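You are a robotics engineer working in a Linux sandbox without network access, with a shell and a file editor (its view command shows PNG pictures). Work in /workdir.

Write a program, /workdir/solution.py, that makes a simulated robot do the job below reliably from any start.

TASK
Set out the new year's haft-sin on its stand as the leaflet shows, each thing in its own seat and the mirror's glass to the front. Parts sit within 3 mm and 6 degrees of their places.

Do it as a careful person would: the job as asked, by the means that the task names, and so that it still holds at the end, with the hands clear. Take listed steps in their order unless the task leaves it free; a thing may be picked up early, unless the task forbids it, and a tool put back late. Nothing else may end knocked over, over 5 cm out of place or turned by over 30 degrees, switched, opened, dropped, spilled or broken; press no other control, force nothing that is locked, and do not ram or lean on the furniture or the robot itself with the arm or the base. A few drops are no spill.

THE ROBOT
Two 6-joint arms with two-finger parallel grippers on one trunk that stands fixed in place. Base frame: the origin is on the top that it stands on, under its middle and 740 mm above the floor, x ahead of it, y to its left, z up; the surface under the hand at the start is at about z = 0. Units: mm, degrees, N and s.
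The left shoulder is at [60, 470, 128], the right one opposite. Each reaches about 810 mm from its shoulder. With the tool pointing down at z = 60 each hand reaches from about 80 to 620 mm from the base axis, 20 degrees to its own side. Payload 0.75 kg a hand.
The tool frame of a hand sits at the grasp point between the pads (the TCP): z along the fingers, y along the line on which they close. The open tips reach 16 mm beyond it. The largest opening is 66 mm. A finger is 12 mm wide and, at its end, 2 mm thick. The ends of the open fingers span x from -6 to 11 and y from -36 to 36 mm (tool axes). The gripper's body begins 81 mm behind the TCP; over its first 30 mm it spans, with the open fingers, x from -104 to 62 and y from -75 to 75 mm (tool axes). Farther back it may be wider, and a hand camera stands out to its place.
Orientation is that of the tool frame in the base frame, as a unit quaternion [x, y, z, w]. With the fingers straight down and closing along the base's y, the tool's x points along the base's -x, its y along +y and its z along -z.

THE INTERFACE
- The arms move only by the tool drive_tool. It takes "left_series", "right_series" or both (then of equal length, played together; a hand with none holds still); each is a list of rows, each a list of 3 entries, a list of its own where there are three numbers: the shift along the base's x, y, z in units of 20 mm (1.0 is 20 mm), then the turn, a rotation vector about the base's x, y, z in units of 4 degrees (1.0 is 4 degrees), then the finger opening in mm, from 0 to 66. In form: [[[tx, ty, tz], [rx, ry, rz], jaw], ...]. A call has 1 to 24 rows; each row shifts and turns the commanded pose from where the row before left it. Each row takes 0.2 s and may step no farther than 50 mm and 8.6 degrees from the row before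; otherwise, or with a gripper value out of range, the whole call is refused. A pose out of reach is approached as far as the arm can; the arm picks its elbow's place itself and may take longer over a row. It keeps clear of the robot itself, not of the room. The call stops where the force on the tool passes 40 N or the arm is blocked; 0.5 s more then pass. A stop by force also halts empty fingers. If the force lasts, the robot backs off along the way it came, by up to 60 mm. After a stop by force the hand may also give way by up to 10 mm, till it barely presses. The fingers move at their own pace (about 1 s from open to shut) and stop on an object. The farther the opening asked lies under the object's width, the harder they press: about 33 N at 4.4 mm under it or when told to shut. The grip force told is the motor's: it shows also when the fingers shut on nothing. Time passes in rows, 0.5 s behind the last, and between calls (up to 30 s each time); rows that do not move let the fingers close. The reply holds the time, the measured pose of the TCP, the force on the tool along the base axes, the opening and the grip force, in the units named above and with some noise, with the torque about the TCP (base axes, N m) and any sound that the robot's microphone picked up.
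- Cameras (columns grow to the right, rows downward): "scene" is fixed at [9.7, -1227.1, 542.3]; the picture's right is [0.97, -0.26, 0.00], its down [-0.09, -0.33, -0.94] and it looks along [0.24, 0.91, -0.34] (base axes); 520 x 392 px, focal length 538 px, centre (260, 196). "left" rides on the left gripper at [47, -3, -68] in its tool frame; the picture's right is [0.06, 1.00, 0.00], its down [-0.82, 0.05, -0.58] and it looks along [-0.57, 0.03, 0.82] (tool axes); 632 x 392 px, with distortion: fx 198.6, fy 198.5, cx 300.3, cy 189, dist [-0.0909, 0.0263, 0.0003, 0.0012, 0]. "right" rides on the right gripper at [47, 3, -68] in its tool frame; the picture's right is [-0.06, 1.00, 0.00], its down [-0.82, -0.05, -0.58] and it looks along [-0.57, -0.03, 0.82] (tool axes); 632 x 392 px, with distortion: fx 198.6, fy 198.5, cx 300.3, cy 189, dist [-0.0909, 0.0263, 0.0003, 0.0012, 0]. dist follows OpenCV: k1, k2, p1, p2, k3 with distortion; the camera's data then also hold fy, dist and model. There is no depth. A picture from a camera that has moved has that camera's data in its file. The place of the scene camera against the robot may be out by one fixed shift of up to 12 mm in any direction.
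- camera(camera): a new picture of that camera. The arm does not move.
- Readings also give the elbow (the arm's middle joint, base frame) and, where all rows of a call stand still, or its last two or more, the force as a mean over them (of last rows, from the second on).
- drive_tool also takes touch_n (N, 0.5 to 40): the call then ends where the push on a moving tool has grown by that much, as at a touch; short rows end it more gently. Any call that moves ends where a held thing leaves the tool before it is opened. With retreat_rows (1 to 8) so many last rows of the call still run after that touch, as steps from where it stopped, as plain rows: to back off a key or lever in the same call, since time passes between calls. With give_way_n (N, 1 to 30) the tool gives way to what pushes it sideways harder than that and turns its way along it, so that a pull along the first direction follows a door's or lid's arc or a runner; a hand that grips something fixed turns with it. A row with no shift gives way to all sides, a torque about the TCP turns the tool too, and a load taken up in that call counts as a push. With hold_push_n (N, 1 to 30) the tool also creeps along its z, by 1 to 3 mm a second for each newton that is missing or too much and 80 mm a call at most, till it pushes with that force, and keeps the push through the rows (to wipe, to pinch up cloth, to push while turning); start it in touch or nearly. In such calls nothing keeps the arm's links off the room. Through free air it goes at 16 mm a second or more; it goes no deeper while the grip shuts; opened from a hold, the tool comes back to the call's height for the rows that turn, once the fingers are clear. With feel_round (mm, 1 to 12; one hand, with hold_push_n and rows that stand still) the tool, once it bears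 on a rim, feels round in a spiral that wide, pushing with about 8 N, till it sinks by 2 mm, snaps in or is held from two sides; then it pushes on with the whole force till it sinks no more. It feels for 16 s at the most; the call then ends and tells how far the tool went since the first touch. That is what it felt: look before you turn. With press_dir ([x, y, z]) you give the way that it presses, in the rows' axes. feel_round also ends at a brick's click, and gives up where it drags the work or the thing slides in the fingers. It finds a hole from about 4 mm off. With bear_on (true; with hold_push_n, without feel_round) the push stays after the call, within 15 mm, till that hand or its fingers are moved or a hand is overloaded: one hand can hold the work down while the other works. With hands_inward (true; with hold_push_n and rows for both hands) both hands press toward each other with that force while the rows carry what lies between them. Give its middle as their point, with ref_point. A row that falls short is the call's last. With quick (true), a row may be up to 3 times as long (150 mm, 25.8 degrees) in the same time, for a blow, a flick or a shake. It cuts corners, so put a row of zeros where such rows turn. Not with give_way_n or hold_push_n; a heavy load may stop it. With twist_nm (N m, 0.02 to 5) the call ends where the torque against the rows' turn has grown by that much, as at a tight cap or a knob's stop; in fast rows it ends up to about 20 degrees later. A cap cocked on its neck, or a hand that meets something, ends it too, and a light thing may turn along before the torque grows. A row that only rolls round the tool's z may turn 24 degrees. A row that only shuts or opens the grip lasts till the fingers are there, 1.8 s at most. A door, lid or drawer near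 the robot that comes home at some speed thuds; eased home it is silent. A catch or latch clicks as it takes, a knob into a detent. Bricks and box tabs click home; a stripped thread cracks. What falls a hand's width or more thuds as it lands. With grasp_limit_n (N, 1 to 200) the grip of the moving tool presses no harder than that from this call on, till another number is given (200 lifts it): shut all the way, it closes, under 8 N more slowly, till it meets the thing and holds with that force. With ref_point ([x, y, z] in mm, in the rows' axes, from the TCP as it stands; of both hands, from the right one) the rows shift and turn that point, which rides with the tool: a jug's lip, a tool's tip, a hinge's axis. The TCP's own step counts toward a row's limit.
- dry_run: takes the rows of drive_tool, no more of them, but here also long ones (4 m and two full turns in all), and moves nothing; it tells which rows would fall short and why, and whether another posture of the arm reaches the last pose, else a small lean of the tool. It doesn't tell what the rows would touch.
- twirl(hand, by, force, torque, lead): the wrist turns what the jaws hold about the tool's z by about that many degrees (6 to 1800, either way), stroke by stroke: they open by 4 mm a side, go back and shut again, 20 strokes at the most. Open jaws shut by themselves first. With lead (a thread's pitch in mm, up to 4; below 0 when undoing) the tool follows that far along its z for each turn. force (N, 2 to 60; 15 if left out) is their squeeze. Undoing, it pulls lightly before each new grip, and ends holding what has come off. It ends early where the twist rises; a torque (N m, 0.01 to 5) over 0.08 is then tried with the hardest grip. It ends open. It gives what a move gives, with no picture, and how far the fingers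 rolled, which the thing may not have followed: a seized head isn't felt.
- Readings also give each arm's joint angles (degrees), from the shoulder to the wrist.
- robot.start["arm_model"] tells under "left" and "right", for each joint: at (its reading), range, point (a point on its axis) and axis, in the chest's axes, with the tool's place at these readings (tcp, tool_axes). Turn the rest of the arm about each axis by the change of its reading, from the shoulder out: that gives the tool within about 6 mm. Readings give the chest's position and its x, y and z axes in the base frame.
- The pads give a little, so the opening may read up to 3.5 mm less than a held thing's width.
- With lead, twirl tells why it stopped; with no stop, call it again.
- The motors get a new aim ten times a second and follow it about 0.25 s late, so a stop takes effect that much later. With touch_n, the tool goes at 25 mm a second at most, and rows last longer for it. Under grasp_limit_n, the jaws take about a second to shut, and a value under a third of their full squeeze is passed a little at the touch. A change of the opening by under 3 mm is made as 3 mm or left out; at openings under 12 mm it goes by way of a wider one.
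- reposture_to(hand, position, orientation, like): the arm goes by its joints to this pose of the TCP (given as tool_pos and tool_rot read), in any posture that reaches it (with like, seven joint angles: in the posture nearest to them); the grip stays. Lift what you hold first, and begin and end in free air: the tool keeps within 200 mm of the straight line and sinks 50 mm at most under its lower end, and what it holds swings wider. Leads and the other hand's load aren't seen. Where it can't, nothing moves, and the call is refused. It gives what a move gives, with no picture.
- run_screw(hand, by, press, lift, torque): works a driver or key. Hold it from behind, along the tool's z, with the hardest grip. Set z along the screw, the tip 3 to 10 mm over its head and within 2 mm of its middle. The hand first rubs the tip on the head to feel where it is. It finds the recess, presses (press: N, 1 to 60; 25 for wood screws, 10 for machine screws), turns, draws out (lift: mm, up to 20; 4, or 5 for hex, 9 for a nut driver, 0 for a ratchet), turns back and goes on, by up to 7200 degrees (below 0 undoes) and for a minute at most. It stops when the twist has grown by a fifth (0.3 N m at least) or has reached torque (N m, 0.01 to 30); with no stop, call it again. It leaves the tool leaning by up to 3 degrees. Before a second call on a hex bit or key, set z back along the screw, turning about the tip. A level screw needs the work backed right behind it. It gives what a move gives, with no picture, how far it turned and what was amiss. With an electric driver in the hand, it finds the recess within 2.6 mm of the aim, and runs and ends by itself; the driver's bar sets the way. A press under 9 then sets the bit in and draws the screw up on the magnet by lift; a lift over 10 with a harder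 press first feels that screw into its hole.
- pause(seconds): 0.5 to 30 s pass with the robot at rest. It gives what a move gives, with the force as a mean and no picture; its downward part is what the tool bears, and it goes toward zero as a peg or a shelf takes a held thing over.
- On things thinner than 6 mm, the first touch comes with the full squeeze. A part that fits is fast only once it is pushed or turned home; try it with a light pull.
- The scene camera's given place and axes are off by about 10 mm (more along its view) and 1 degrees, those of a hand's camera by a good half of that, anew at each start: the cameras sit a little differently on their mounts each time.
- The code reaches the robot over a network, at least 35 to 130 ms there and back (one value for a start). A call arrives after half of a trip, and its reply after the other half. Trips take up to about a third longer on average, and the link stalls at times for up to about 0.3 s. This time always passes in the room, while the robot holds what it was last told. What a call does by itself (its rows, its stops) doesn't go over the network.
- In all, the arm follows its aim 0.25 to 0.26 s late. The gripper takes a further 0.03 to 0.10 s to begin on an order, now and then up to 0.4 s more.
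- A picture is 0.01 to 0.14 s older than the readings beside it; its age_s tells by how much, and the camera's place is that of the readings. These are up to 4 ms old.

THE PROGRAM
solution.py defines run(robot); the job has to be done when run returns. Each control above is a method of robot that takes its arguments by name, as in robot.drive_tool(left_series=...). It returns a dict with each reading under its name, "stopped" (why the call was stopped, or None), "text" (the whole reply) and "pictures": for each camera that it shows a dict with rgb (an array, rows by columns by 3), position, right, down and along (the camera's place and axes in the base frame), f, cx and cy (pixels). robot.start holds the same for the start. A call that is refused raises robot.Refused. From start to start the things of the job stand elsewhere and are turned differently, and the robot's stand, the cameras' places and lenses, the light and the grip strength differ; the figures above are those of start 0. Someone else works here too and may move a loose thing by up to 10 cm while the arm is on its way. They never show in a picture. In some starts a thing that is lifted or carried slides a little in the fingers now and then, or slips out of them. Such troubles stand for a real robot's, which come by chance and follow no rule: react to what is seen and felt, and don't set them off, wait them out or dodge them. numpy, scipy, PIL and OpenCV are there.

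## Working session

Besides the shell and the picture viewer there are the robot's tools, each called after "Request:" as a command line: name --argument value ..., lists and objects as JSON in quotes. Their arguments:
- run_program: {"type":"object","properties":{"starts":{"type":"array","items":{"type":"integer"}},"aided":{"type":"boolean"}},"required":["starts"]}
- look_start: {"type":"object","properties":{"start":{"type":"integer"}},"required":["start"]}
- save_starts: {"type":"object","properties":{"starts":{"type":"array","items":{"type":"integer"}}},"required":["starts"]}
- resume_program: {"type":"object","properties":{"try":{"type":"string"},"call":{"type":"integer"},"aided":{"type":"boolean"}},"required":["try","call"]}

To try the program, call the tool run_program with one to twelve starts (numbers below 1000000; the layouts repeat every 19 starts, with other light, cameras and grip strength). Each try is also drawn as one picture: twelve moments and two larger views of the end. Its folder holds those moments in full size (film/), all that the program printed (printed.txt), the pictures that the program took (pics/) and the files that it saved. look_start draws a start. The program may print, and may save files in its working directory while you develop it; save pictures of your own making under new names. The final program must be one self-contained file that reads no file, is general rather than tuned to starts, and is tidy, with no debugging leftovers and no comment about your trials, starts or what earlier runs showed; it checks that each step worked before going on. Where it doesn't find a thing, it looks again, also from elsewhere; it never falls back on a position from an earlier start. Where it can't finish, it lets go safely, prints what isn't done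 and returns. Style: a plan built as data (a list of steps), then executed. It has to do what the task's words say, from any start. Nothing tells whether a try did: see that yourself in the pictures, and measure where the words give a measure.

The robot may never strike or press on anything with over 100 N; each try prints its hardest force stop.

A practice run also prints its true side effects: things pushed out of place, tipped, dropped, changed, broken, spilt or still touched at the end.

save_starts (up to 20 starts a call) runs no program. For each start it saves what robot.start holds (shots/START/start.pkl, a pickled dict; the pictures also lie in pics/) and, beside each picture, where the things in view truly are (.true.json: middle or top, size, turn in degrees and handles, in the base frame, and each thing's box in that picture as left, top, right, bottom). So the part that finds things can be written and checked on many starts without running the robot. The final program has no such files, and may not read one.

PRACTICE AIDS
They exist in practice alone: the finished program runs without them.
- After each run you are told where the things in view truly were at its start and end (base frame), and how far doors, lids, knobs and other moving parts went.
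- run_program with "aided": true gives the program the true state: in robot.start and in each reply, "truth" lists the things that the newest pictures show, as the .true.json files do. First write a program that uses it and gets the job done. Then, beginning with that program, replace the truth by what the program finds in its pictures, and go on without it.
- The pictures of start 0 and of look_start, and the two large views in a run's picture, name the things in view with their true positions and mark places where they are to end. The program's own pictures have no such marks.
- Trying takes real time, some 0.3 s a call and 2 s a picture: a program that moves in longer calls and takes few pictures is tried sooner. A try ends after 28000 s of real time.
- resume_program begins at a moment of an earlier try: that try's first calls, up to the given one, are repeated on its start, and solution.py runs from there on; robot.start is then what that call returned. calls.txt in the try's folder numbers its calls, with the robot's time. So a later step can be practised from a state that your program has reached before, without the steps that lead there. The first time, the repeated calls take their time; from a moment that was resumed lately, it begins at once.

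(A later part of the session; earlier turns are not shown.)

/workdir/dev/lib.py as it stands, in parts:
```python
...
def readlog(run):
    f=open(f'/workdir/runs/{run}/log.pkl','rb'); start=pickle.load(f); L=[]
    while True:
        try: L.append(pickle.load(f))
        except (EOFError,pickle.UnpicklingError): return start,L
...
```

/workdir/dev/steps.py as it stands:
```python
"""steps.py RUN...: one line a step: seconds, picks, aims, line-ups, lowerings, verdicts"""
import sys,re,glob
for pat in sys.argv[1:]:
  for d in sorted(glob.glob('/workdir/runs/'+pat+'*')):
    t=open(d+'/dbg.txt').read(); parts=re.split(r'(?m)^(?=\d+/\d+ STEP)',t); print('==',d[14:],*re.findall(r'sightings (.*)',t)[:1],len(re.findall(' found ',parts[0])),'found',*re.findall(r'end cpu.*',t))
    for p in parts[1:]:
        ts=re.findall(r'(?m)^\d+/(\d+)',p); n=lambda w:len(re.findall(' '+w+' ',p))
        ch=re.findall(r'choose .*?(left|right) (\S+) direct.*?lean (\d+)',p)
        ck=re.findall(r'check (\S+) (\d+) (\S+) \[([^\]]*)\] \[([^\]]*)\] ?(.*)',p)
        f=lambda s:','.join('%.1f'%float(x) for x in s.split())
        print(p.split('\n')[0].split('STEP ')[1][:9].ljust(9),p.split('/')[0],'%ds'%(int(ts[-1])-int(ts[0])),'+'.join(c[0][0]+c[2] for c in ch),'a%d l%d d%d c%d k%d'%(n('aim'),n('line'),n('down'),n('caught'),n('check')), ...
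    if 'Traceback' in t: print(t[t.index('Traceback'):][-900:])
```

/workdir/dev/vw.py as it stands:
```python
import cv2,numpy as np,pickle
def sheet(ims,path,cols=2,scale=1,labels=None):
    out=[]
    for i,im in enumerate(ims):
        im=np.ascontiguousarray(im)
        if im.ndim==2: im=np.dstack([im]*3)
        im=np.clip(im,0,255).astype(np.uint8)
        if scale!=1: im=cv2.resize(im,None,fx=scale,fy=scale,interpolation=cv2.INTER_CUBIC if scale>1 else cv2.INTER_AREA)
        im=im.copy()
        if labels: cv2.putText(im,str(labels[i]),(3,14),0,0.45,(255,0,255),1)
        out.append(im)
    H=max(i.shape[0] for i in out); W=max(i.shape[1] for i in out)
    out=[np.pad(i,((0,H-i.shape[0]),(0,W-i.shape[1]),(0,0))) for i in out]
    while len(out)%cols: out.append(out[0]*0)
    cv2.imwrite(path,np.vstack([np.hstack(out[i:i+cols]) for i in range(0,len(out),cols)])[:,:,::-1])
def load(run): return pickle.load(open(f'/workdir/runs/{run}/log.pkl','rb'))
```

Request:
run_program --starts '[100,101,102,103,104,105]' --aided true

```text
start 100: the program ran to its end; ended at 931 s after 537 calls; force stops 0; side effects: none; picture: runs/042_start100/film.png
truly, at the start (base frame, mm): white sumac bowl middle [109.0, 28.0, 21.0], turned -105.0 degrees; small yellow bowl middle [290.0, 427.0, 23.0], turned -11.0 degrees; blue coin bowl middle [248.0, 330.0, 25.0], turned 116.0 degrees; small purple bowl middle [136.0, -160.0, 17.0], turned -132.0 degrees; pink pudding bowl middle [383.0, -199.0, 23.0], turned 70.0 degrees; teal sprout bowl middle [372.0, 568.0, 31.0], turned -53.0 degrees; green oleaster bowl middle [370.0, -358.0, 21.0], turned 96.0 degrees; small red apple middle [118.0, 282.0, 20.0], turned 117.0 degrees; garlic bulb middle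 [256.0, -156.0, 26.0], turned -79.0 degrees; red wooden egg middle [367.0, 424.0, 30.0], turned 27.0 degrees; blue wooden egg middle [339.0, 326.0, 30.0], turned -147.0 degrees; arched mirror middle [505.0, -175.0, 81.0], turned -90.0 degrees; brass candlestick middle [533.0, 390.0, 40.0], turned 139.0 degrees; red candle middle [510.0, 35.0, 49.0], turned -90.0 degrees; brass candlestick middle [485.0, 135.0, 40.0], turned -54.0 degrees; red candle middle [510.0, -35.0, 49.0], turned -90.0 degrees
truly, at the end (base frame, mm): white sumac bowl middle [261.0, 225.0, 36.0], turned -27.0 degrees; small yellow bowl middle [261.0, 149.0, 32.0], turned -59.0 degrees; blue coin bowl middle [262.0, 73.0, 34.0], turned 7.0 degrees; small purple bowl middle [262.0, -4.0, 32.0], turned 174.0 degrees; pink pudding bowl middle [331.0, 187.0, 32.0], turned 132.0 degrees; teal sprout bowl middle [331.0, 111.0, 46.0], turned 156.0 degrees; green oleaster bowl middle [332.0, 35.0, 36.0], turned 168.0 degrees; small red apple middle [262.0, 147.0, 46.0], turned 133.0 degrees; garlic bulb middle [262.0, -5.0, 47.0], turned -62.0 degrees; red wooden egg middle [336.0, 252.0, 53.0], turned -28.0 degrees; blue wooden egg middle [336.0, -32.0, 53.0], turned -138.0 degrees; arched mirror middle [411.0, 110.0, 102.0], turned -90.0 degrees; brass candlestick middle [412.0, -12.0, 67.0], turned 104.0 degrees; red candle middle [413.0, 232.0, 127.0], turned -90.0 degrees; brass candlestick middle [413.0, 232.0, 67.0], turned -54.0 degrees; red candle middle [412.0, -12.0, 127.0], turned -101.0 degrees
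The haft-sin is set out.

start 101: the program ran to its end; ended at 999 s after 574 calls; force stops 0; side effects: none; picture: runs/042_start101/film.png
truly, at the start (base frame, mm): white sumac bowl middle [129.0, -31.0, 21.0], turned 2.0 degrees; small yellow bowl middle [265.0, 380.0, 23.0], turned -90.0 degrees; blue coin bowl middle [356.0, 416.0, 25.0], turned 40.0 degrees; small purple bowl middle [53.0, -219.0, 17.0], turned -48.0 degrees; pink pudding bowl middle [312.0, -381.0, 17.0], turned -15.0 degrees; teal sprout bowl middle [117.0, 290.0, 31.0], turned 40.0 degrees; green oleaster bowl middle [355.0, -165.0, 27.0], turned -90.0 degrees; small red apple middle [98.0, 119.0, 20.0], turned -95.0 degrees; garlic bulb middle [412.0, -250.0, 26.0], turned -1.0 degrees; red wooden egg middle [470.0, 375.0, 33.0], turned -90.0 degrees; blue wooden egg middle [322.0, 308.0, 30.0], turned -84.0 degrees; arched mirror middle [505.0, -225.0, 81.0], turned -90.0 degrees; brass candlestick middle [396.0, 519.0, 34.0], turned -100.0 degrees; red candle middle [510.0, -15.0, 49.0], turned -90.0 degrees; brass candlestick middle [532.0, 86.0, 40.0], turned 105.0 degrees; red candle middle [510.0, -85.0, 49.0], turned -90.0 degrees
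truly, at the end (base frame, mm): white sumac bowl middle [262.0, 175.0, 36.0], turned 41.0 degrees; small yellow bowl middle [261.0, 98.0, 32.0], turned -131.0 degrees; blue coin bowl middle [262.0, 22.0, 34.0], turned -106.0 degrees; small purple bowl middle [262.0, -53.0, 32.0], turned -117.0 degrees; pink pudding bowl middle [333.0, 135.0, 32.0], turned -173.0 degrees; teal sprout bowl middle [332.0, 60.0, 46.0], turned -13.0 degrees; green oleaster bowl middle [332.0, -17.0, 36.0], turned -81.0 degrees; small red apple middle [262.0, 97.0, 46.0], turned -69.0 degrees; garlic bulb middle [262.0, -54.0, 47.0], turned 37.0 degrees; red wooden egg middle [336.0, 202.0, 53.0], turned -131.0 degrees; blue wooden egg middle [336.0, -82.0, 53.0], turned -49.0 degrees; arched mirror middle [412.0, 59.0, 102.0], turned -90.0 degrees; brass candlestick middle [412.0, -63.0, 67.0], turned -125.0 degrees; red candle middle [413.0, 182.0, 127.0], turned -95.0 degrees; brass candlestick middle [413.0, 182.0, 67.0], turned 93.0 degrees; red candle middle [412.0, -63.0, 127.0], turned -87.0 degrees
pudding bowl: the pudding bowl isn't where it was
The haft-sin is set out.

start 102: the program ran to its end; ended at 961 s after 555 calls; force stops 0; side effects: none; picture: runs/042_start102/film.png
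truly, at the start (base frame, mm): white sumac bowl middle [329.0, -232.0, 27.0], turned 12.0 degrees; small yellow bowl middle [161.0, 333.0, 17.0], turned -28.0 degrees; blue coin bowl middle [363.0, 424.0, 19.0], turned 176.0 degrees; small purple bowl middle [107.0, -190.0, 17.0], turned -172.0 degrees; pink pudding bowl middle [373.0, -336.0, 23.0], turned 144.0 degrees; teal sprout bowl middle [126.0, 109.0, 31.0], turned -24.0 degrees; green oleaster bowl middle [115.0, -12.0, 21.0], turned 78.0 degrees; small red apple middle [341.0, 271.0, 26.0], turned 14.0 degrees; garlic bulb middle [419.0, -243.0, 26.0], turned 75.0 degrees; red wooden egg middle [410.0, 308.0, 30.0], turned 162.0 degrees; blue wooden egg middle [257.0, 241.0, 30.0], turned 98.0 degrees; arched mirror middle [505.0, -275.0, 81.0], turned -90.0 degrees; brass candlestick middle [526.0, 18.0, 40.0], turned 28.0 degrees; red candle middle [510.0, -65.0, 49.0], turned -90.0 degrees; brass candlestick middle [494.0, 108.0, 40.0], turned -147.0 degrees; red candle middle [510.0, -135.0, 49.0], turned -90.0 degrees
truly, at the end (base frame, mm): white sumac bowl middle [263.0, 125.0, 36.0], turned 78.0 degrees; small yellow bowl middle [262.0, 48.0, 32.0], turned -41.0 degrees; blue coin bowl middle [261.0, -27.0, 34.0], turned -139.0 degrees; small purple bowl middle [262.0, -104.0, 32.0], turned 150.0 degrees; pink pudding bowl middle [331.0, 87.0, 32.0], turned 133.0 degrees; teal sprout bowl middle [332.0, 10.0, 46.0], turned -57.0 degrees; green oleaster bowl middle [331.0, -67.0, 36.0], turned 172.0 degrees; small red apple middle [263.0, 48.0, 46.0], turned -25.0 degrees; garlic bulb middle [262.0, -105.0, 47.0], turned 107.0 degrees; red wooden egg middle [336.0, 152.0, 53.0], turned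 129.0 degrees; blue wooden egg middle [336.0, -132.0, 53.0], turned 45.0 degrees; arched mirror middle [412.0, 10.0, 102.0], turned -90.0 degrees; brass candlestick middle [412.0, -113.0, 67.0], turned 59.0 degrees; red candle middle [413.0, 132.0, 127.0], turned -56.0 degrees; brass candlestick middle [413.0, 132.0, 67.0], turned -149.0 degrees; red candle middle [412.0, -113.0, 127.0], turned -90.0 degrees
purple bowl: the purple bowl isn't where it was
The haft-sin is set out.

start 103: the program ran to its end; ended at 1352 s after 706 calls; force stops 0; side effects: none; picture: runs/042_start103/film.png
truly, at the start (base frame, mm): white sumac bowl middle [445.0, -299.0, 27.0], turned -111.0 degrees; small yellow bowl middle [77.0, 124.0, 17.0], turned -62.0 degrees; blue coin bowl middle [158.0, 331.0, 19.0], turned -73.0 degrees; small purple bowl middle [324.0, -388.0, 19.0], turned 147.0 degrees; pink pudding bowl middle [246.0, -211.0, 23.0], turned -26.0 degrees; teal sprout bowl middle [265.0, 235.0, 37.0], turned -90.0 degrees; green oleaster bowl middle [355.0, -215.0, 27.0], turned -90.0 degrees; small red apple middle [168.0, 148.0, 20.0], turned 72.0 degrees; garlic bulb middle [426.0, -216.0, 26.0], turned -135.0 degrees; red wooden egg middle [337.0, 223.0, 30.0], turned 132.0 degrees; blue wooden egg middle [301.0, 339.0, 30.0], turned 79.0 degrees; arched mirror middle [505.0, -275.0, 81.0], turned -90.0 degrees; brass candlestick middle [443.0, 463.0, 34.0], turned 179.0 degrees; red candle middle [510.0, -65.0, 49.0], turned -90.0 degrees; brass candlestick middle [512.0, 7.0, 40.0], turned -149.0 degrees; red candle middle [510.0, -135.0, 49.0], turned -90.0 degrees
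truly, at the end (base frame, mm): white sumac bowl middle [262.0, 124.0, 36.0], turned -109.0 degrees; small yellow bowl middle [262.0, 48.0, 32.0], turned -27.0 degrees; blue coin bowl middle [263.0, -29.0, 34.0], turned -33.0 degrees; small purple bowl middle [261.0, -105.0, 32.0], turned 74.0 degrees; pink pudding bowl middle [333.0, 85.0, 32.0], turned 11.0 degrees; teal sprout bowl middle [332.0, 11.0, 46.0], turned 102.0 degrees; green oleaster bowl middle [331.0, -66.0, 36.0], turned 21.0 degrees; small red apple middle [263.0, 48.0, 46.0], turned 45.0 degrees; garlic bulb middle [261.0, -104.0, 47.0], turned -108.0 degrees; red wooden egg middle [336.0, 152.0, 53.0], turned 90.0 degrees; blue wooden egg middle [336.0, -132.0, 53.0], turned 83.0 degrees; arched mirror middle [412.0, 10.0, 102.0], turned -90.0 degrees; brass candlestick middle [413.0, -112.0, 67.0], turned 62.0 degrees; red candle middle [413.0, 131.0, 127.0], turned -113.0 degrees; brass candlestick middle [413.0, 131.0, 67.0], turned -175.0 degrees; red candle middle [413.0, -112.0, 127.0], turned -77.0 degrees
sprout bowl: left arm: the sprout bowl has slipped out
blue egg: the blue egg isn't where it was
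blue egg: the blue egg doesn't go into its seat
The haft-sin is set out.

start 104: the program ran to its end; ended at 1136 s after 623 calls; force stops 0; side effects: none; picture: runs/042_start104/film.png
truly, at the start (base frame, mm): white sumac bowl middle [238.0, -348.0, 27.0], turned -12.0 degrees; small yellow bowl middle [233.0, 276.0, 23.0], turned -124.0 degrees; blue coin bowl middle [431.0, 406.0, 19.0], turned 110.0 degrees; small purple bowl middle [204.0, -439.0, 18.0], turned 28.0 degrees; pink pudding bowl middle [270.0, -259.0, 23.0], turned -7.0 degrees; teal sprout bowl middle [501.0, -28.0, 37.0], turned -90.0 degrees; green oleaster bowl middle [306.0, -463.0, 21.0], turned -76.0 degrees; small red apple middle [87.0, 51.0, 20.0], turned 131.0 degrees; garlic bulb middle [355.0, -257.0, 26.0], turned -142.0 degrees; red wooden egg middle [314.0, 171.0, 30.0], turned 71.0 degrees; blue wooden egg middle [440.0, 195.0, 33.0], turned -90.0 degrees; arched mirror middle [505.0, -325.0, 81.0], turned -90.0 degrees; brass candlestick middle [515.0, 172.0, 40.0], turned -107.0 degrees; red candle middle [510.0, -115.0, 49.0], turned -90.0 degrees; brass candlestick middle [389.0, 162.0, 40.0], turned 172.0 degrees; red candle middle [510.0, -185.0, 49.0], turned -90.0 degrees
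truly, at the end (base frame, mm): white sumac bowl middle [262.0, 75.0, 36.0], turned 29.0 degrees; small yellow bowl middle [262.0, -2.0, 32.0], turned -175.0 degrees; blue coin bowl middle [263.0, -77.0, 34.0], turned -62.0 degrees; small purple bowl middle [261.0, -155.0, 32.0], turned 146.0 degrees; pink pudding bowl middle [332.0, 36.0, 32.0], turned 101.0 degrees; teal sprout bowl middle [332.0, -40.0, 46.0], turned -30.0 degrees; green oleaster bowl middle [331.0, -117.0, 36.0], turned 109.0 degrees; small red apple middle [262.0, -3.0, 46.0], turned 161.0 degrees; garlic bulb middle [262.0, -153.0, 47.0], turned 178.0 degrees; red wooden egg middle [336.0, 102.0, 53.0], turned 59.0 degrees; blue wooden egg middle [336.0, -182.0, 53.0], turned 83.0 degrees; arched mirror middle [412.0, -40.0, 102.0], turned -90.0 degrees; brass candlestick middle [411.0, -163.0, 67.0], turned 158.0 degrees; red candle middle [412.0, 82.0, 127.0], turned -107.0 degrees; brass candlestick middle [412.0, 82.0, 67.0], turned 164.0 degrees; red candle middle [411.0, -162.0, 127.0], turned -81.0 degrees
blue egg: the blue egg isn't where it was
The haft-sin is set out.

start 105: the program ran to its end; ended at 993 s after 573 calls; force stops 0; side effects: none; picture: runs/042_start105/film.png
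truly, at the start (base frame, mm): white sumac bowl middle [151.0, -86.0, 21.0], turned -131.0 degrees; small yellow bowl middle [125.0, 158.0, 17.0], turned 100.0 degrees; blue coin bowl middle [483.0, 555.0, 19.0], turned 136.0 degrees; small purple bowl middle [319.0, -309.0, 17.0], turned 20.0 degrees; pink pudding bowl middle [424.0, -235.0, 23.0], turned 109.0 degrees; teal sprout bowl middle [382.0, 421.0, 37.0], turned 44.0 degrees; green oleaster bowl middle [282.0, -112.0, 27.0], turned -32.0 degrees; small red apple middle [86.0, 296.0, 20.0], turned -174.0 degrees; garlic bulb middle [446.0, -113.0, 26.0], turned 44.0 degrees; red wooden egg middle [261.0, 401.0, 30.0], turned 120.0 degrees; blue wooden egg middle [357.0, 321.0, 30.0], turned -25.0 degrees; arched mirror middle [505.0, -175.0, 81.0], turned -90.0 degrees; brass candlestick middle [525.0, 301.0, 40.0], turned -23.0 degrees; red candle middle [510.0, 35.0, 49.0], turned -90.0 degrees; brass candlestick middle [501.0, 356.0, 40.0], turned 100.0 degrees; red candle middle [510.0, -35.0, 49.0], turned -90.0 degrees
truly, at the end (base frame, mm): white sumac bowl middle [261.0, 225.0, 36.0], turned -99.0 degrees; small yellow bowl middle [261.0, 149.0, 32.0], turned 119.0 degrees; blue coin bowl middle [261.0, 73.0, 34.0], turned 8.0 degrees; small purple bowl middle [262.0, -5.0, 32.0], turned -11.0 degrees; pink pudding bowl middle [331.0, 186.0, 32.0], turned 148.0 degrees; teal sprout bowl middle [331.0, 111.0, 46.0], turned -73.0 degrees; green oleaster bowl middle [333.0, 34.0, 36.0], turned -21.0 degrees; small red apple middle [261.0, 149.0, 46.0], turned -153.0 degrees; garlic bulb middle [262.0, -5.0, 47.0], turned 70.0 degrees; red wooden egg middle [336.0, 252.0, 53.0], turned 80.0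 degrees; blue wooden egg middle [336.0, -32.0, 53.0], turned -5.0 degrees; arched mirror middle [412.0, 110.0, 102.0], turned -90.0 degrees; brass candlestick middle [411.0, 233.0, 67.0], turned -3.0 degrees; red candle middle [411.0, 232.0, 127.0], turned -86.0 degrees; brass candlestick middle [413.0, -13.0, 67.0], turned 71.0 degrees; red candle middle [412.0, -13.0, 127.0], turned -94.0 degrees
mirror: right arm: the mirror has slipped out
yellow bowl: left arm: the yellow bowl has slipped out
The haft-sin is set out.
```

```bash
cd /workdir; cp -r src old/src_042; python dev/steps.py 042 | grep '==\|TROUBLE\|STRUCK\|c[1-9]' | cut -c1-230; python dev/ends.py 042; awk '/STEP blue egg/{f=1} /STEP red egg/{f=0} f' runs/042_start103/dbg.txt | grep -v ' line \| route\|glide' | cut -c1-170
```

```text
== 042_start100 [(14, 6), (12, 6)] 16 found end cpu 64.21
== 042_start101 [(14, 6), (13, 6)] 16 found end cpu 72.45
pudding b 275 160s r0+l20+r5+l20 a6 l9 d3 c1 k1 0.99 201/203 [0.8,-0.8,0.6,-0.1,0.1,0.2] T 333,135,15 t0 TROUBLE the pudding bowl isn't where it was
== 042_start102 [(14, 6), (13, 6)] 16 found end cpu 72.69
pudding b 293 45s r20 a2 l2 d1 c1 k1 0.99 195/198 [-0.9,0.7,0.6,-0.3,-0.0,0.1] T 331,87,15 t0
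purple bo 386 43s r0+r0 a2 l2 d1 c0 k1 0.97 229/230 [-0.4,-0.2,0.5,-0.6,-0.3,0.2] T 262,-104,15 t0 TROUBLE the purple bowl isn't where it was
sumac bow 466 52s r25 a3 l10 d1 c1 k1 0.97 223/224 [0.6,0.6,0.8,-0.5,-0.1,-0.1] T 263,125,15 t0
== 042_start103 [(13, 6), (13, 6)] 16 found end cpu 170.32
mirror Tr 211 70s r30 a3 l10 d1 c1 k1 0.86 153/159 [1.0,-0.5,-0.2,0.2,-0.8,-1.0] T 412,10,27 t0
sprout bo 274 96s l5+l5 a2 l5 d1 c0 k1 0.73 99/101 [-0.3,0.7,0.3,-0.3,-1.7,0.3] T 332,11,15 t0 TROUBLE left arm: the sprout bowl has slipped out
blue egg  340 95s l0+r5+l60+l60 a6 l5 d3 c0 k0 TROUBLE the blue egg isn't where it was
yellow bo 383 288s l0+l60+r15 a26 l31 d12 c0 k1 0.82 84/94 [-0.2,-0.2,2.5,1.1,-0.4,0.2] T 336,-132,28 t1 TROUBLE the blue egg doesn't go into its seat
== 042_start104 [(13, 6), (13, 6)] 16 found end cpu 96.17
blue egg  343 170s l0+r5+r40+r5 a6 l6 d3 c0 k1 0.88 91/94 [0.2,0.2,0.1,1.1,0.9,-0.2] T 336,-182,28 t1 TROUBLE the blue egg isn't where it was
== 042_start105 [(16, 6), (12, 6)] 16 found end cpu 76.60
mirror Tr 196 83s r50+r50 a3 l7 d1 c0 k1 0.96 165/163 [0.4,0.3,-0.3,0.2,-0.4,-0.2] T 412,110,27 t0 TROUBLE right arm: the mirror has slipped out
yellow bo 448 69s l0+l0 a2 l5 d1 c0 k1 0.88 200/202 [-0.6,0.6,0.1,-0.7,-0.1,0.0] T 261,149,15 t0 TROUBLE left arm: the yellow bowl has slipped out
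white sumac bowl       6 mean [-0.27  0.83  0.  ] sd [0.69 0.37 0.  ] max 1.5 0.0
small yellow bowl      6 mean [-0.6   0.33  0.  ] sd [0.5  0.47 0.  ] max 1.5 0.0
blue coin bowl         6 mean [-0.1  0.5  0. ] sd [0.82 0.76 0.  ] max 1.5 0.0
small purple bowl      6 mean [-0.43 -0.33  0.  ] sd [0.47 0.75 0.  ] max 1.5 0.0
pink pudding bowl      6 mean [-0.27  0.    0.  ] sd [0.9  0.82 0.  ] max 1.5 0.0
teal sprout bowl       6 mean [-0.43  0.5   0.  ] sd [0.47 0.5  0.  ] max 1.5 0.0
green oleaster bowl    6 mean [-0.43 -0.33  0.  ] sd [0.75 0.75 0.  ] max 1.5 0.0
small red apple        6 mean [ 0.07 -0.33  0.  ] sd [0.69 0.75 0.  ] max 1.5 0.0
     -0,-1,t0 -0,-1,t0 1,0,t0 1,0,t0 -0,-1,t0 -1,1,t0
garlic bulb            6 mean [-0.27 -0.33  0.5 ] sd [0.37 0.75 1.12] max 1.1 3.0
     -0,-1,t0 -0,0,t0 -0,-1,t0 -1,0,t0 -0,1,t3 -0,-1,t0
red wooden egg         6 mean [0.   0.   0.67] sd [0.   0.   0.75] max 0.0 2.0
     0,0,t0 0,0,t2 0,0,t1 0,0,t1 0,0,t0 0,0,t0
blue wooden egg        6 mean [0.   0.   1.17] sd [0.  0.  0.9] max 0.0 3.0
     0,0,t0 0,0,t1 0,0,t3 0,0,t1 0,0,t1 0,0,t1
arched mirror          6 mean [-0.27 -0.17  0.  ] sd [0.37 0.37 0.  ] max 1.1 0.0
brass candlestick      12 mean [ 0.23 -0.33  0.  ] sd [0.75 0.58 0.  ] max 1.4 0.0
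red candle             12 mean [ 0.15 -0.33  0.  ] sd [0.72 0.45 0.  ] max 1.4 0.0
340/641 STEP blue egg True
340/641 choose blue egg left 8.59 direct False lean 0.00 [136. -20.   0.] [0. 0. 1.]
342/652   stance [0.03] [ 29.36  -3.12 133.21   0.17  47.71   4.45]
344/656   watch blue egg 0.90 112 0.94 [-0.03  0.57  0.28 -0.27 -0.18  0.15] [298.11 342.92   5.95] T 301,339,6 t0
344/656   stance [0.03] [ 29.4   -3.22 133.26   0.17  47.76  -5.36]
346/658   watch blue egg 0.85 126 0.93 [-0.13  0.13  0.04  0.    0.04  0.61] [297.97 343.04   5.99] T 301,339,6 t0
348/662   shut 36.30 21.10
350/665   load 0.94 162 123/125 [ 0.62 -0.24 -1.63 -0.47 -0.38  0.01] [ 3.99 -0.24  9.97] T 300,339,42 t2
350/665   stance [0.01] [81.9  35.4  75.43  0.78 67.57  4.68]
353/675   load 0.92 161 134/136 [-0.11  0.05  0.41 -0.01  0.08  0.  ] [ 3.88 -0.19 10.38] T 133,-22,19 t2
353/675   aim [ 2.36 -5.52] up 23.44 tilt 0.19 drop 0.00
355/677   load 0.88 155 130/132 [-0.01 -0.05  0.03  0.12  0.01 -0.01] [ 3.87 -0.25 10.42] T 133,-24,4 t1
355/677   aim [2.1  0.43] up 8.22 tilt 0.95 drop 0.00
358/681   load 0.88 155 129/132 [-0.01 -0.01  0.02  0.03  0.08 -0.01] [ 3.86 -0.25 10.44] T 133,-24,0 t1
358/681   down 3.65 seen [ 0.77 -3.39  3.63] tilt 0.75
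360/683   load 0.90 157 131/135 [-0.01  0.02 -0.02 -0.05 -0.04 -0.  ] [ 3.85 -0.24 10.42] T 133,-24,7 t1
360/683   aim [ 1.89 -0.71] up 11.02 tilt 0.91 drop 0.00
361/683   load 0.89 156 132/135 [ 0.02  0.02 -0.05 -0.06 -0.04  0.02] [ 3.87 -0.22 10.37] T 133,-24,7 t1
361/683   aim [ 1.86 -0.73] up 11.07 tilt 0.93 drop 0.00
364/687   load 0.87 153 130/132 [ 0.01 -0.02  0.06  0.08  0.08 -0.01] [ 3.88 -0.24 10.42] T 132,-23,0 t1
364/687   down 3.95 seen [-0.24 -3.14  3.9 ] tilt 0.54
366/689   load 0.90 158 132/135 [-0.    0.02 -0.04 -0.02 -0.03  0.  ] [ 3.87 -0.22 10.38] T 132,-24,8 t1
366/689   aim [ 2.79 -1.2 ] up 11.91 tilt 0.66 drop 0.00
368/690   load 0.89 155 130/135 [-0.02 -0.02  0.01  0.03 -0.03 -0.01] [ 3.86 -0.24 10.4 ] T 133,-24,4 t2
368/690   aim [1.55 0.61] up 8.09 tilt 1.18 drop 0.00
371/694   load 0.88 154 129/132 [ 0.   -0.    0.    0.03  0.02  0.01] [ 3.86 -0.25 10.4 ] T 133,-24,-1 t2
371/694   down 3.49 seen [ 0.79 -2.36  3.49] tilt 0.66
374/699 choose blue egg right 1.56 direct True lean 5.00 [ 338.92 -127.35   29.  ] [0. 0. 1.]
376/708   stance [0.] [79.95 24.75 94.06 -1.95 58.89  1.16]
379/716   watch blue egg 0.21 25 0.00 [-5.4   9.33  0.2  -0.   -0.   -0.01] [130.6  -10.67   0.2 ] T 76,79,-10 t94
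379/716   hunt blue egg 11 1.00 9 6.33 [77.29 74.66 22.12] [0.86 0.51 0.04] T 76,79,-10 t94
379/716   hunt blue egg 0 0.00 0 0.00 [228.  28.  27.] [0. 0. 1.] T 76,79,-10 t94
379/716   hunt blue egg -41 0.14 17 -89.20 [116.95   0.35  20.5 ] [ 0. -0.  1.] T 76,79,-10 t94
379/716 TROUBLE the blue egg isn't where it was
383/736   hunt blue egg 93 0.88 104 34.83 [77.82 80.19 18.48] [ 0.91  0.42 -0.02] T 76,79,-10 t94
383/736   hunt blue egg 4 0.27 46 -39.33 [82.63 -0.5  65.87] [0. 0. 1.] T 76,79,-10 t94
383/736   hunt blue egg 33 0.41 31 14.47 [56.7  86.39 18.46] [-0.86  0.5   0.04] T 76,79,-10 t94
383/736 choose blue egg left 16.40 direct False lean 60.00 [114. -20.   0.] [0. 0. 1.]
383/736 choose blue egg left 16.40 direct False lean 60.00 [114. -20.   0.] [0. 0. 1.]
383/736 STEP yellow bowl False
383/736 choose yellow bowl left 7.14 direct False lean 0.00 [136.   2.   0.] [0. 0. 1.]
385/775   stance [0.01] [ 88.25   9.1  116.35   0.17  52.36  10.75]
388/782   watch yellow bowl 0.97 281 0.63 [0.27 0.79 1.95 0.32 0.06 0.16] [ 77.12 125.66   3.36] T 77,124,0 t0
388/782   stance [0.01] [ 88.2    8.76 116.38   0.17  52.67  10.86]
390/784   watch yellow bowl 0.97 308 0.74 [-0.1   0.09 -0.17 -0.07  0.12  1.82] [ 76.96 125.71   3.19] T 77,124,0 t0
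392/788   shut 56.10 24.70
394/790   load 0.95 288 236/238 [ 0.13 -0.03 -0.37  0.08  0.07 -0.05] [ 3.76 -0.03 10.68] T 77,124,37 t0
394/790   stance [0.] [81.91 30.3  82.87 -0.14 64.63  3.85]
397/801   load 0.95 285 240/242 [-0.08  0.01  0.31  0.03  0.01  0.05] [ 3.68 -0.02 10.99] T 132,-1,20 t0
397/801   aim [ 3.92 -5.22] up 23.46 tilt 0.12 drop 0.00
399/804   load 0.96 290 246/247 [ 0.04 -0.   -0.08  0.04  0.08 -0.04] [ 3.73 -0.02 10.91] T 134,-2,4 t1
399/804   aim [0.77 0.  ] up 7.67 tilt 0.99 drop 0.00
402/807   load 0.96 290 247/249 [ 0.01 -0.01 -0.04  0.    0.22  0.03] [ 3.73 -0.03 10.87] T 134,-1,0 t0
402/807   down 3.51 seen [-0.94 -1.07  3.55] tilt 0.12
404/809   load 0.97 291 246/246 [-0.03  0.01  0.05  0.01 -0.   -0.01] [ 3.7  -0.03 10.92] T 133,-2,10 t0
404/809   aim [ 1.3  -1.79] up 13.45 tilt 0.23 drop 0.00
406/810   load 0.97 293 247/247 [ 0.   -0.01 -0.03 -0.02  0.02 -0.02] [ 3.71 -0.04 10.9 ] T 135,-2,3 t1
406/810   aim [-0.16 -0.27] up 7.26 tilt 0.82 drop 0.00
409/814   load 0.97 292 246/247 [ 0.02  0.   -0.03  0.05  0.06 -0.01] [ 3.73 -0.03 10.87] T 134,-1,0 t0
409/814   down 3.51 seen [-0.6  -0.37  3.54] tilt 0.07
411/816   load 0.96 289 234/234 [-0.03  0.01  0.06 -0.   -0.01  0.05] [ 3.7  -0.02 10.93] T 134,-1,8 t0
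411/816   aim [ 0.86 -2.58] up 12.09 tilt 0.21 drop 0.00
413/818   load 0.97 291 233/234 [ 0.01 -0.01 -0.02 -0.01  0.01 -0.02] [ 3.7  -0.03 10.91] T 134,-1,6 t1
413/818   aim [ 0.76 -0.99] up 9.52 tilt 0.98 drop 0.00
416/822   load 0.98 295 249/249 [ 0.03  0.01 -0.06  0.01  0.14  0.03] [ 3.73 -0.02 10.85] T 133,0,0 t0
416/822   down 3.22 seen [-1.62  0.22  3.28] tilt 0.40
419/826 choose blue egg left 17.89 direct False lean 60.00 [114.  90.   0.] [0. 0. 1.]
419/826   stance [1.9] [ 71.91  20.94 108.57  37.16  60.04  81.99]
422/836   hunt blue egg 151 0.94 151 102.82 [76.6  79.43 21.04] [ 0.89  0.45 -0.05] T 76,79,-10 t93
422/836   watch blue egg 0.95 151 101.22 [-0.04  0.07 -0.07 -0.21 -0.08  0.08] [55.22 68.58 22.16] T 76,79,-10 t93
422/836   stance [2.79] [ 71.37  19.43 111.14  40.35  57.42  79.98]
424/843   watch blue egg 0.94 166 143.06 [-0.09  0.31 -0.47  0.32  0.71 -0.26] [55.1  68.96 21.86] T 76,79,-10 t93
426/847   shut 35.60 21.60
428/850   load 0.68 142 111/106 [ 0.13 -0.22 -0.87  0.02 -0.15 -0.05] [ 4.43 -0.22 10.15] T 77,78,27 t94
428/850   stance [6.61] [108.91  17.64 135.07 -92.67  52.7  153.26]
432/862   load 0.62 127 102/102 [-0.62 -0.02  0.82  0.03  0.36 -0.05] [ 3.81 -0.24 10.96] T 114,88,20 t1
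432/862   aim [-1.94 -7.46] up 24.39 tilt 0.85 drop 0.00
434/865   load 0.61 126 95/98 [-0.21  0.09  0.24  0.01  0.05 -0.01] [ 3.6  -0.14 11.2 ] T 112,86,4 t2
434/865   aim [0.89 0.06] up 8.38 tilt 1.64 drop 0.00
437/868   load 0.64 119 95/97 [-0.79 -0.05  0.62 -0.   -0.31 -0.  ] [ 2.81 -0.2  11.82] T 112,87,0 t0
437/868   down 3.64 seen [ 1.5  -2.05  4.04] tilt 1.48
439/870   load 0.60 123 97/98 [ 0.93 -0.05 -0.91 -0.05  0.54  0.11] [ 3.73 -0.24 10.92] T 112,86,8 t0
439/870   aim [ 0.35 -1.62] up 11.32 tilt 0.88 drop 0.00
441/872   load 0.60 123 95/97 [ 0.04  0.02 -0.02 -0.01  0.05  0.01] [ 3.77 -0.22 10.9 ] T 113,86,5 t2
441/872   aim [ 0.27 -0.61] up 9.18 tilt 1.64 drop 0.00
444/876   load 0.65 122 92/92 [-0.96  0.09  0.88  0.03 -0.29 -0.08] [ 2.81 -0.13 11.78] T 114,87,0 t0
444/876   down 3.62 seen [ 2.29 -0.98  4.05] tilt 1.52
446/877   load 0.59 121 92/96 [ 0.65 -0.06 -0.8  -0.    0.22  0.01] [ 3.46 -0.19 10.98] T 113,87,7 t0
446/877   aim [-0.79 -2.5 ] up 10.98 tilt 1.00 drop 0.00
448/879   load 0.63 129 97/97 [-0.6   0.09  0.7  -0.03 -0.23  0.04] [ 2.87 -0.11 11.67] T 113,86,5 t2
448/879   aim [-0.38 -0.15] up 9.55 tilt 1.57 drop 0.00
451/883   load 0.67 125 92/94 [-0.07 -0.04 -0.01 -0.01 -0.02  0.03] [ 2.8  -0.15 11.67] T 113,87,0 t0
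451/883   down 4.00 seen [ 2.26 -1.54  4.06] tilt 1.73
453/885   load 0.60 121 93/96 [ 0.24  0.1  -0.13  0.01  0.41 -0.03] [ 3.03 -0.05 11.54] T 113,87,6 t0
453/885   aim [-1.55 -1.84] up 10.27 tilt 1.17 drop 0.00
455/886   load 0.63 130 97/97 [ 0.35 -0.16 -0.39 -0.01  0.12  0.03] [ 3.38 -0.21 11.15] T 113,87,3 t2
455/886   aim [ 0.47 -1.08] up 7.68 tilt 1.32 drop 0.00
458/890   load 0.68 127 94/96 [-0.7   0.    0.64  0.03 -0.43 -0.06] [ 2.68 -0.21 11.79] T 113,87,0 t0
458/890   down 3.83 seen [ 2.66 -1.57  4.15] tilt 1.80
459/892 TROUBLE the blue egg doesn't go into its seat
460/894   stance [inf] [102.77  78.74  10.97 -57.78 108.65 107.1 ]
460/894   stance [inf] [100.73  73.14  22.29 -56.7  103.85 111.  ]
460/894   stance [inf] [104.79  78.74  10.97 -57.36 110.35 108.25]
460/894   stance [6.34] [117.49  19.7  131.6  -84.48  57.07 151.85]
462/897   load 0.60 121 102/107 [ 0.7  -0.03 -0.72 -0.03  0.38  0.05] [ 3.38 -0.24 11.07] T 69,90,18 t2
462/897   aim [-2.94 -8.64] up 23.54 tilt 0.55 drop 0.00
464/899   load 0.61 124 95/96 [-0.54  0.05  0.52  0.01 -0.33  0.  ] [ 2.85 -0.19 11.6 ] T 68,86,3 t2
464/899   aim [0.2  0.99] up 7.94 tilt 1.55 drop 0.00
467/903   load 0.65 121 93/95 [-0.25  0.    0.27 -0.01  0.03  0.  ] [ 2.6  -0.19 11.86] T 69,85,0 t0
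467/903   down 4.55 seen [ 3.83 -3.21  4.65] tilt 1.99
469/904   load 0.60 124 97/96 [ 0.47  0.02 -0.66  0.01  0.01 -0.03] [ 3.07 -0.17 11.21] T 69,85,7 t0
469/904   aim [-1.79  0.4 ] up 11.55 tilt 2.02 drop 0.00
471/906   load 0.60 121 95/97 [-0.36 -0.03  0.54 -0.01  0.02  0.05] [ 2.71 -0.21 11.74] T 68,86,4 t2
471/906   aim [0.04 0.71] up 8.91 tilt 1.50 drop 0.00
474/910   load 0.66 124 93/94 [-0.19 -0.03  0.15 -0.01 -0.12  0.  ] [ 2.51 -0.24 11.89] T 69,87,0 t1
474/910   down 4.53 seen [ 2.37 -2.19  4.63] tilt 1.69
476/912   load 0.66 138 96/96 [ 1.83  0.35 -2.31  0.09 -0.16 -0.14] [4.35 0.11 9.58] T 69,87,6 t1
476/912   aim [-0.11 -2.71] up 10.73 tilt 1.91 drop 0.00
478/913   load 0.61 124 95/95 [-1.79 -0.35  2.29 -0.09  0.22  0.16] [ 2.56 -0.24 11.86] T 70,85,3 t2
478/913   aim [-1.74  2.18] up 8.83 tilt 1.57 drop 0.00
480/915   load 0.61 124 95/97 [ 0.04  0.   -0.06  0.04 -0.01 -0.05] [ 2.6  -0.23 11.8 ] T 69,87,3 t2
480/915   aim [-0.12  0.37] up 8.45 tilt 1.65 drop 0.00
483/918   load 0.63 119 92/94 [-0.12  0.06  0.14 -0.04  0.05  0.06] [ 2.48 -0.17 11.94] T 69,87,0 t1
483/918   down 4.57 seen [ 2.09 -1.7   4.61] tilt 1.47
485/920   load 0.68 141 95/96 [ 1.89  0.35 -2.51  0.09 -0.38 -0.15] [4.37 0.18 9.44] T 69,88,6 t1
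485/920   aim [-0.6  -3.49] up 10.84 tilt 1.84 drop 0.00
487/922   load 0.62 126 97/96 [-1.77 -0.44  2.26 -0.11  0.18  0.18] [ 2.6  -0.26 11.7 ] T 69,84,4 t2
487/922   aim [-0.95  2.78] up 10.05 tilt 1.41 drop 0.00
489/923   load 0.63 127 97/98 [ 0.08  0.04 -0.04  0.02  0.12 -0.03] [ 2.68 -0.22 11.66] T 68,87,3 t2
489/923   aim [ 0.77 -0.11] up 8.76 tilt 1.62 drop 0.00
492/927   load 0.65 123 93/94 [-0.16 -0.01  0.18 -0.04  0.04  0.05] [ 2.52 -0.23 11.84] T 68,87,0 t1
492/927   down 4.68 seen [ 1.64 -2.11  4.73] tilt 1.60
502/945   hunt blue egg 152 0.91 163 68.07 [69.32 86.87 27.93] [-0.03  0.02  1.  ] T 68,86,0 t0
502/945   hunt blue egg 152 0.91 163 68.07 [69.32 86.87 27.93] [-0.03  0.02  1.  ] T 68,86,0 t0
502/945   hunt blue egg 152 0.91 163 68.07 [69.32 86.87 27.93] [-0.03  0.02  1.  ] T 68,86,0 t0
502/945 choose blue egg right 4.60 direct True lean 15.00 [ 338.92 -127.35   29.  ] [0. 0. 1.]
504/979   stance [2.12] [ 83.47  44.36  59.44  13.34  75.97 -80.12]
507/989   watch blue egg 0.94 124 0.91 [-2.13  0.4  -4.09  1.03  1.84 -0.09] [67.33 87.19 -0.15] T 68,86,0 t0
507/989   stance [2.39] [ 83.7   44.63  59.74  13.38  75.34 -79.96]
510/992   watch blue egg 0.92 145 0.89 [-0.11 -0.03  0.4  -0.01 -0.02  0.23] [67.23 87.16  0.25] T 68,86,0 t0
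512/997   shut 35.60 22.20
514/999   load 0.87 168 140/141 [ 0.34 -0.02 -1.37  0.01 -0.18  0.01] [ 3.13 -0.02  9.6 ] T 68,86,38 t0
514/999   stance [2.66] [ 50.56  14.72 105.55  -2.1   47.63   0.88]
517/1010   drift 0.92 452 [-0.01 -0.09  0.41  0.03 -0.06  0.01]
517/1010   load 0.86 166 128/122 [ 0.08  0.05 -0.03 -0.06  0.18  0.02] [3.21 0.03 9.57] T 335,-131,61 t0
517/1010   aim [4.67 3.96] up 33.27 tilt 0.47 drop 0.00
522/1016   drift 0.92 442 [-0.11  0.15  0.65  0.1  -0.07 -0.05]
522/1016   load 0.78 150 125/121 [-0.07 -0.06  0.07  0.08 -0.12 -0.01] [ 3.14 -0.04  9.65] T 337,-131,36 t1
522/1016   aim [ 0.05 -0.2 ] up 8.65 tilt 1.10 drop 0.00
524/1018   drift 0.90 415 [-0.38 -0.11  0.04 -0.03 -0.04  0.05]
524/1018   load 0.85 150 120/119 [-0.04  0.01 -0.08 -0.03 -0.24  0.02] [ 3.1  -0.03  9.57] T 336,-132,29 t0
524/1018   down 0.67 seen [-0.6   0.    1.05] tilt 0.45
528/1024   drift 0.92 479 [-0.03  0.03  0.16  0.06 -0.11  0.04]
528/1024   check 0.82 113 84/94 [ 0.27  0.44  0.26  0.1   0.07 -0.37] [-0.24 -0.17  2.48  1.06 -0.39  0.17] T 336,-132,28 t1
```

```bash
cd /workdir; awk '/STEP blue egg/{f=1} /STEP red egg/{f=0} f' runs/042_start104/dbg.txt | grep -v ' line ' | cut -c1-190 | head -42; cd dev; python - <<'E'
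from lib import *
for run,a,b in (('042_start103',366,380),('042_start104',355,372)):
    start,L=readlog(run); print(run)
    for i in range(a-1,b):
        n,kw,o=L[i]; T=o.get('truth'); T=T.get('things') if isinstance(T,dict) else T
        e=[(t['centre'],t['tilt']) for t in T or [] if 'blue wooden' in t['name']]
        side='left'
        print(i+1,n,'%.1f'%o.get('t',0),[k for k in kw],len(kw.get('left_series',[])),o.get('left_tool_pos'),o.get('left_opening'),o.get('left_wrist_force'),e)
E
```

```text
343/583 STEP blue egg True
343/583 choose blue egg left 8.58 direct False lean 0.00 [136. -20.   0.] [0. 0. 1.]
343/583   route right 5.24 [  9.2  160.87] [335.  35.  96.] [315.   4. 215.] [ 280. -450.  260.] [ 280. -450.  260.]
345/594   stance [0.] [34.95 31.34 81.58  0.23 70.2  -4.48]
345/594   route left 16.54 [157.88  32.54] [276. 451. 260.] [276. 451. 260.] [450. 189. 105.] [450. 189.  99.]
347/600   watch blue egg 0.93 102 0.94 [-0.99 -1.02  1.55  0.13 -0.21  0.09] [445.75 190.27   8.97] T 440,195,8 t0
347/600   stance [0.] [35.12 31.18 81.53  0.23 70.41 -4.22]
348/602   glide [-0.68  0.58  0.55  0.05  0.09 -0.09]
349/602   watch blue egg 0.95 121 0.94 [ 0.13  0.33  0.72 -0.01 -0.03  0.14] [445.89 190.59   9.69] T 440,195,8 t0
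350/604   glide [-1.85  1.1   0.01 -0.08  0.08  0.52]
351/605   glide [-0.06 -1.12  0.61 -0.09  0.07  0.03]
352/607   shut 35.40 19.30
354/610   load 0.45 68 50/109 [-0.42  0.99 -2.12  4.44 -0.84 -0.1 ] [2.55 0.99 9.67] T 441,196,45 t5
354/610   stance [0.08] [82.17 35.29 76.76 -4.5  71.38 -3.84]
354/610   route left 2.00 [36.68 18.  ] [448. 189.  80.] [448. 189. 164.] [134. -23. 164.] [134. -23.  54.]
357/621   load 0.95 144 119/119 [-0.06 -0.01  0.24 -0.01  0.07 -0.01] [2.49 0.97 9.91] T 134,-17,23 t1
357/621   aim [-0.96 -6.63] up 23.51 tilt 0.13 drop 0.00
359/622   load 0.95 146 118/118 [-0.01  0.05 -0.01 -0.11 -0.06  0.01] [2.48 1.03 9.9 ] T 132,-20,8 t0
359/622   aim [-0.13  0.73] up 8.08 tilt 1.05 drop 0.00
361/625   load 0.97 146 117/118 [-0.05 -0.02  0.15 -0.   -0.06  0.  ] [ 2.43  1.   10.05] T 132,-19,0 t1
361/625   down 0.42 seen [ 0.75 -0.47  0.27] tilt 0.21
364/630 choose blue egg right 1.58 direct True lean 5.00 [ 337.67 -185.65   29.  ] [0. 0. 1.]
364/630   route left 1.00 [ 14.16 160.56] [130. -23.  92.] [130. -23. 105.] [280. 450. 260.] [280. 450. 260.]
366/638   stance [0.] [81.94 24.82 93.99 -1.39 55.15 -4.55]
366/638   route right 10.97 [161.73  26.97] [ 281. -449.  260.] [ 281. -449.  260.] [136. -17. 105.] [136. -17.  92.]
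369/646   watch blue egg 0.27 39 0.00 [-10.27 -10.08   0.05   0.    -0.     0.03] [125.73 -30.08   0.05] T 88,-54,-10 t93
369/646   hunt blue egg 232 0.67 127 259.22 [ 91.08 -54.61  15.83] [ 0.86  0.5  -0.07] T 88,-54,-10 t93
369/646   hunt blue egg 76 0.32 52 91.22 [101.44 -53.1   24.37] [-0.  0.  1.] T 88,-54,-10 t93
369/646   hunt blue egg 76 0.32 52 91.22 [101.44 -53.1   24.37] [-0.  0.  1.] T 88,-54,-10 t93
369/646 TROUBLE the blue egg isn't where it was
369/646 choose blue egg right 12.47 direct False lean 40.00 [ 92. -64.   0.] [0. 0. 1.]
369/646   stance [2.83] [  72.2    48.13   70.     32.1   104.15 -148.32]
369/646   route right 1.08 [29.98 28.56] [139. -19.  93.] [139. -19. 105.] [ 94. -53. 105.] [ 94. -53.  77.]
372/674   hunt blue egg 334 0.83 221 313.50 [ 91.38 -54.83  15.37] [ 0.86  0.51 -0.06] T 88,-54,-10 t93
372/674   watch blue egg 0.85 223 314.37 [0.31 0.12 0.14 0.73 0.07 0.05] [ 71.09 -66.96  16.78] T 88,-54,-10 t93
372/674   stance [2.83] [  72.4    47.64   70.37   31.31  103.47 -148.68]
373/684   glide [-1.26  1.38  0.79  0.75  0.17 -0.11]
374/686   glide [-0.53  1.21  0.1   0.16 -0.08 -0.33]
375/686   watch blue egg 0.76 205 458.38 [ 0.57  0.28  0.88 -0.65  0.46  0.19] [ 71.7  -66.73  17.92] T 88,-54,-10 t93
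376/688   glide [-0.98  0.6  -0.89  0.31  0.36 -0.16]
377/690   shut 36.40 18.80
379/692   load 0.90 137 92/95 [ 0.54  0.22 -0.41  0.01  0.63  0.03] [ 3.72  0.22 12.9 ] T 89,-54,28 t93
042_start103
366 camera 0.0 ['camera'] 0 None None None [([132.0, -24.0, 33.0], 1)]
367 drive_tool 690.2 ['left_series'] 3 [127.9, -35.3, 40.5] 36.3 [1.5, -6.9, -0.3] [([133.0, -24.0, 29.0], 2)]
368 camera 0.0 ['camera'] 0 None None None [([133.0, -24.0, 29.0], 2)]
369 drive_tool 692.4 ['left_series'] 7 [127.9, -35.1, 35.9] 36.3 [0.0, 7.0, 5.8] [([133.0, -24.0, 24.0], 2)]
370 drive_tool 694.0 ['left_series'] 5 [127.9, -35.1, 35.8] 36.3 [-2.1, 7.7, 5.3] [([133.0, -24.0, 24.0], 2)]
371 camera 0.0 ['camera'] 0 None None None [([133.0, -24.0, 24.0], 2)]
372 drive_tool 695.2 ['left_series'] 2 [128.1, -36.0, 36.1] 36.3 [2.2, -8.1, 0.5] [([133.0, -25.0, 24.0], 2)]
373 drive_tool 696.7 ['left_series'] 3 [127.7, -35.2, 36.4] 48.2 [1.2, -2.3, -0.5] [([134.0, -25.0, 24.0], 0)]
374 drive_tool 699.3 ['left_series'] 10 [128.5, -34.7, 98.2] 48.2 [-0.3, -0.1, -4.4] [([134.0, -25.0, 24.0], 0)]
375 drive_tool 704.9 ['left_series'] 24 [328.5, 337.3, 220.1] 48.2 [5.7, -3.0, 2.5] [([134.0, -25.0, 24.0], 0)]
376 drive_tool 707.7 ['left_series'] 11 [281.8, 444.9, 260.9] 48.2 [5.0, -0.8, 2.6] [([134.0, -25.0, 24.0], 0)]
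377 drive_tool 713.1 ['right_series'] 0 [281.0, 445.2, 260.2] 48.2 [2.5, -0.3, 2.7] [([134.0, -25.0, 24.0], 0)]
378 drive_tool 715.6 ['right_series'] 0 [280.8, 445.2, 260.0] 48.2 [3.5, -1.1, 1.8] [([76.0, 79.0, 17.0], 94)]
379 camera 0.0 ['camera'] 0 None None None [([76.0, 79.0, 17.0], 94)]
380 drive_tool 731.8 ['right_series'] 0 [280.5, 445.7, 260.0] 48.2 [1.7, 0.1, -0.2] [([76.0, 79.0, 17.0], 94)]
042_start104
355 drive_tool 615.5 ['left_series'] 24 [282.4, 43.2, 161.1] 35.4 [-5.3, 9.2, -3.1] [([276.0, 39.0, 157.0], 3)]
356 drive_tool 620.7 ['left_series'] 23 [143.1, -10.8, 50.6] 35.4 [0.4, -1.4, 2.4] [([134.0, -17.0, 48.0], 1)]
357 camera 0.0 ['camera'] 0 None None None [([134.0, -17.0, 47.0], 1)]
358 drive_tool 622.5 ['left_series'] 5 [141.7, -14.0, 35.0] 35.4 [0.4, 1.1, 1.6] [([132.0, -20.0, 32.0], 0)]
359 camera 0.0 ['camera'] 0 None None None [([132.0, -20.0, 32.0], 0)]
360 drive_tool 624.7 ['left_series'] 7 [141.5, -12.6, 27.5] 35.4 [-1.3, 8.3, 5.4] [([132.0, -19.0, 24.0], 1)]
361 camera 0.0 ['camera'] 0 None None None [([132.0, -19.0, 24.0], 1)]
362 drive_tool 625.9 ['left_series'] 2 [141.5, -12.6, 27.4] 35.4 [0.4, 1.7, -0.6] [([132.0, -19.0, 24.0], 1)]
363 drive_tool 627.3 ['left_series'] 3 [141.5, -12.6, 27.5] 47.3 [-0.3, 0.7, -0.4] [([132.0, -19.0, 24.0], 0)]
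364 drive_tool 629.9 ['left_series'] 10 [137.4, -13.0, 89.1] 47.3 [-0.2, -0.6, -3.2] [([132.0, -19.0, 24.0], 0)]
365 drive_tool 635.5 ['left_series'] 24 [319.1, 352.3, 216.9] 47.3 [6.1, -1.7, 1.9] [([132.0, -19.0, 24.0], 0)]
366 drive_tool 638.3 ['left_series'] 11 [271.4, 451.6, 257.7] 47.3 [4.3, -1.3, 2.4] [([132.0, -19.0, 24.0], 0)]
367 drive_tool 643.7 ['right_series'] 0 [270.9, 451.8, 257.3] 47.3 [3.0, -0.5, 1.3] [([132.0, -19.0, 24.0], 0)]
368 drive_tool 646.1 ['right_series'] 0 [271.0, 451.9, 257.3] 47.3 [3.7, -0.8, 1.1] [([88.0, -54.0, 17.0], 93)]
369 camera 0.0 ['camera'] 0 None None None [([88.0, -54.0, 17.0], 93)]
370 drive_tool 670.8 ['right_series'] 0 [270.1, 452.2, 256.9] 47.3 [0.9, -0.6, 0.6] [([88.0, -54.0, 17.0], 93)]
371 drive_tool 674.0 ['right_series'] 0 [270.0, 452.3, 256.9] 47.3 [2.2, -0.3, -0.1] [([88.0, -54.0, 17.0], 93)]
372 camera 0.0 ['camera'] 0 None None None [([88.0, -54.0, 17.0], 93)]
```

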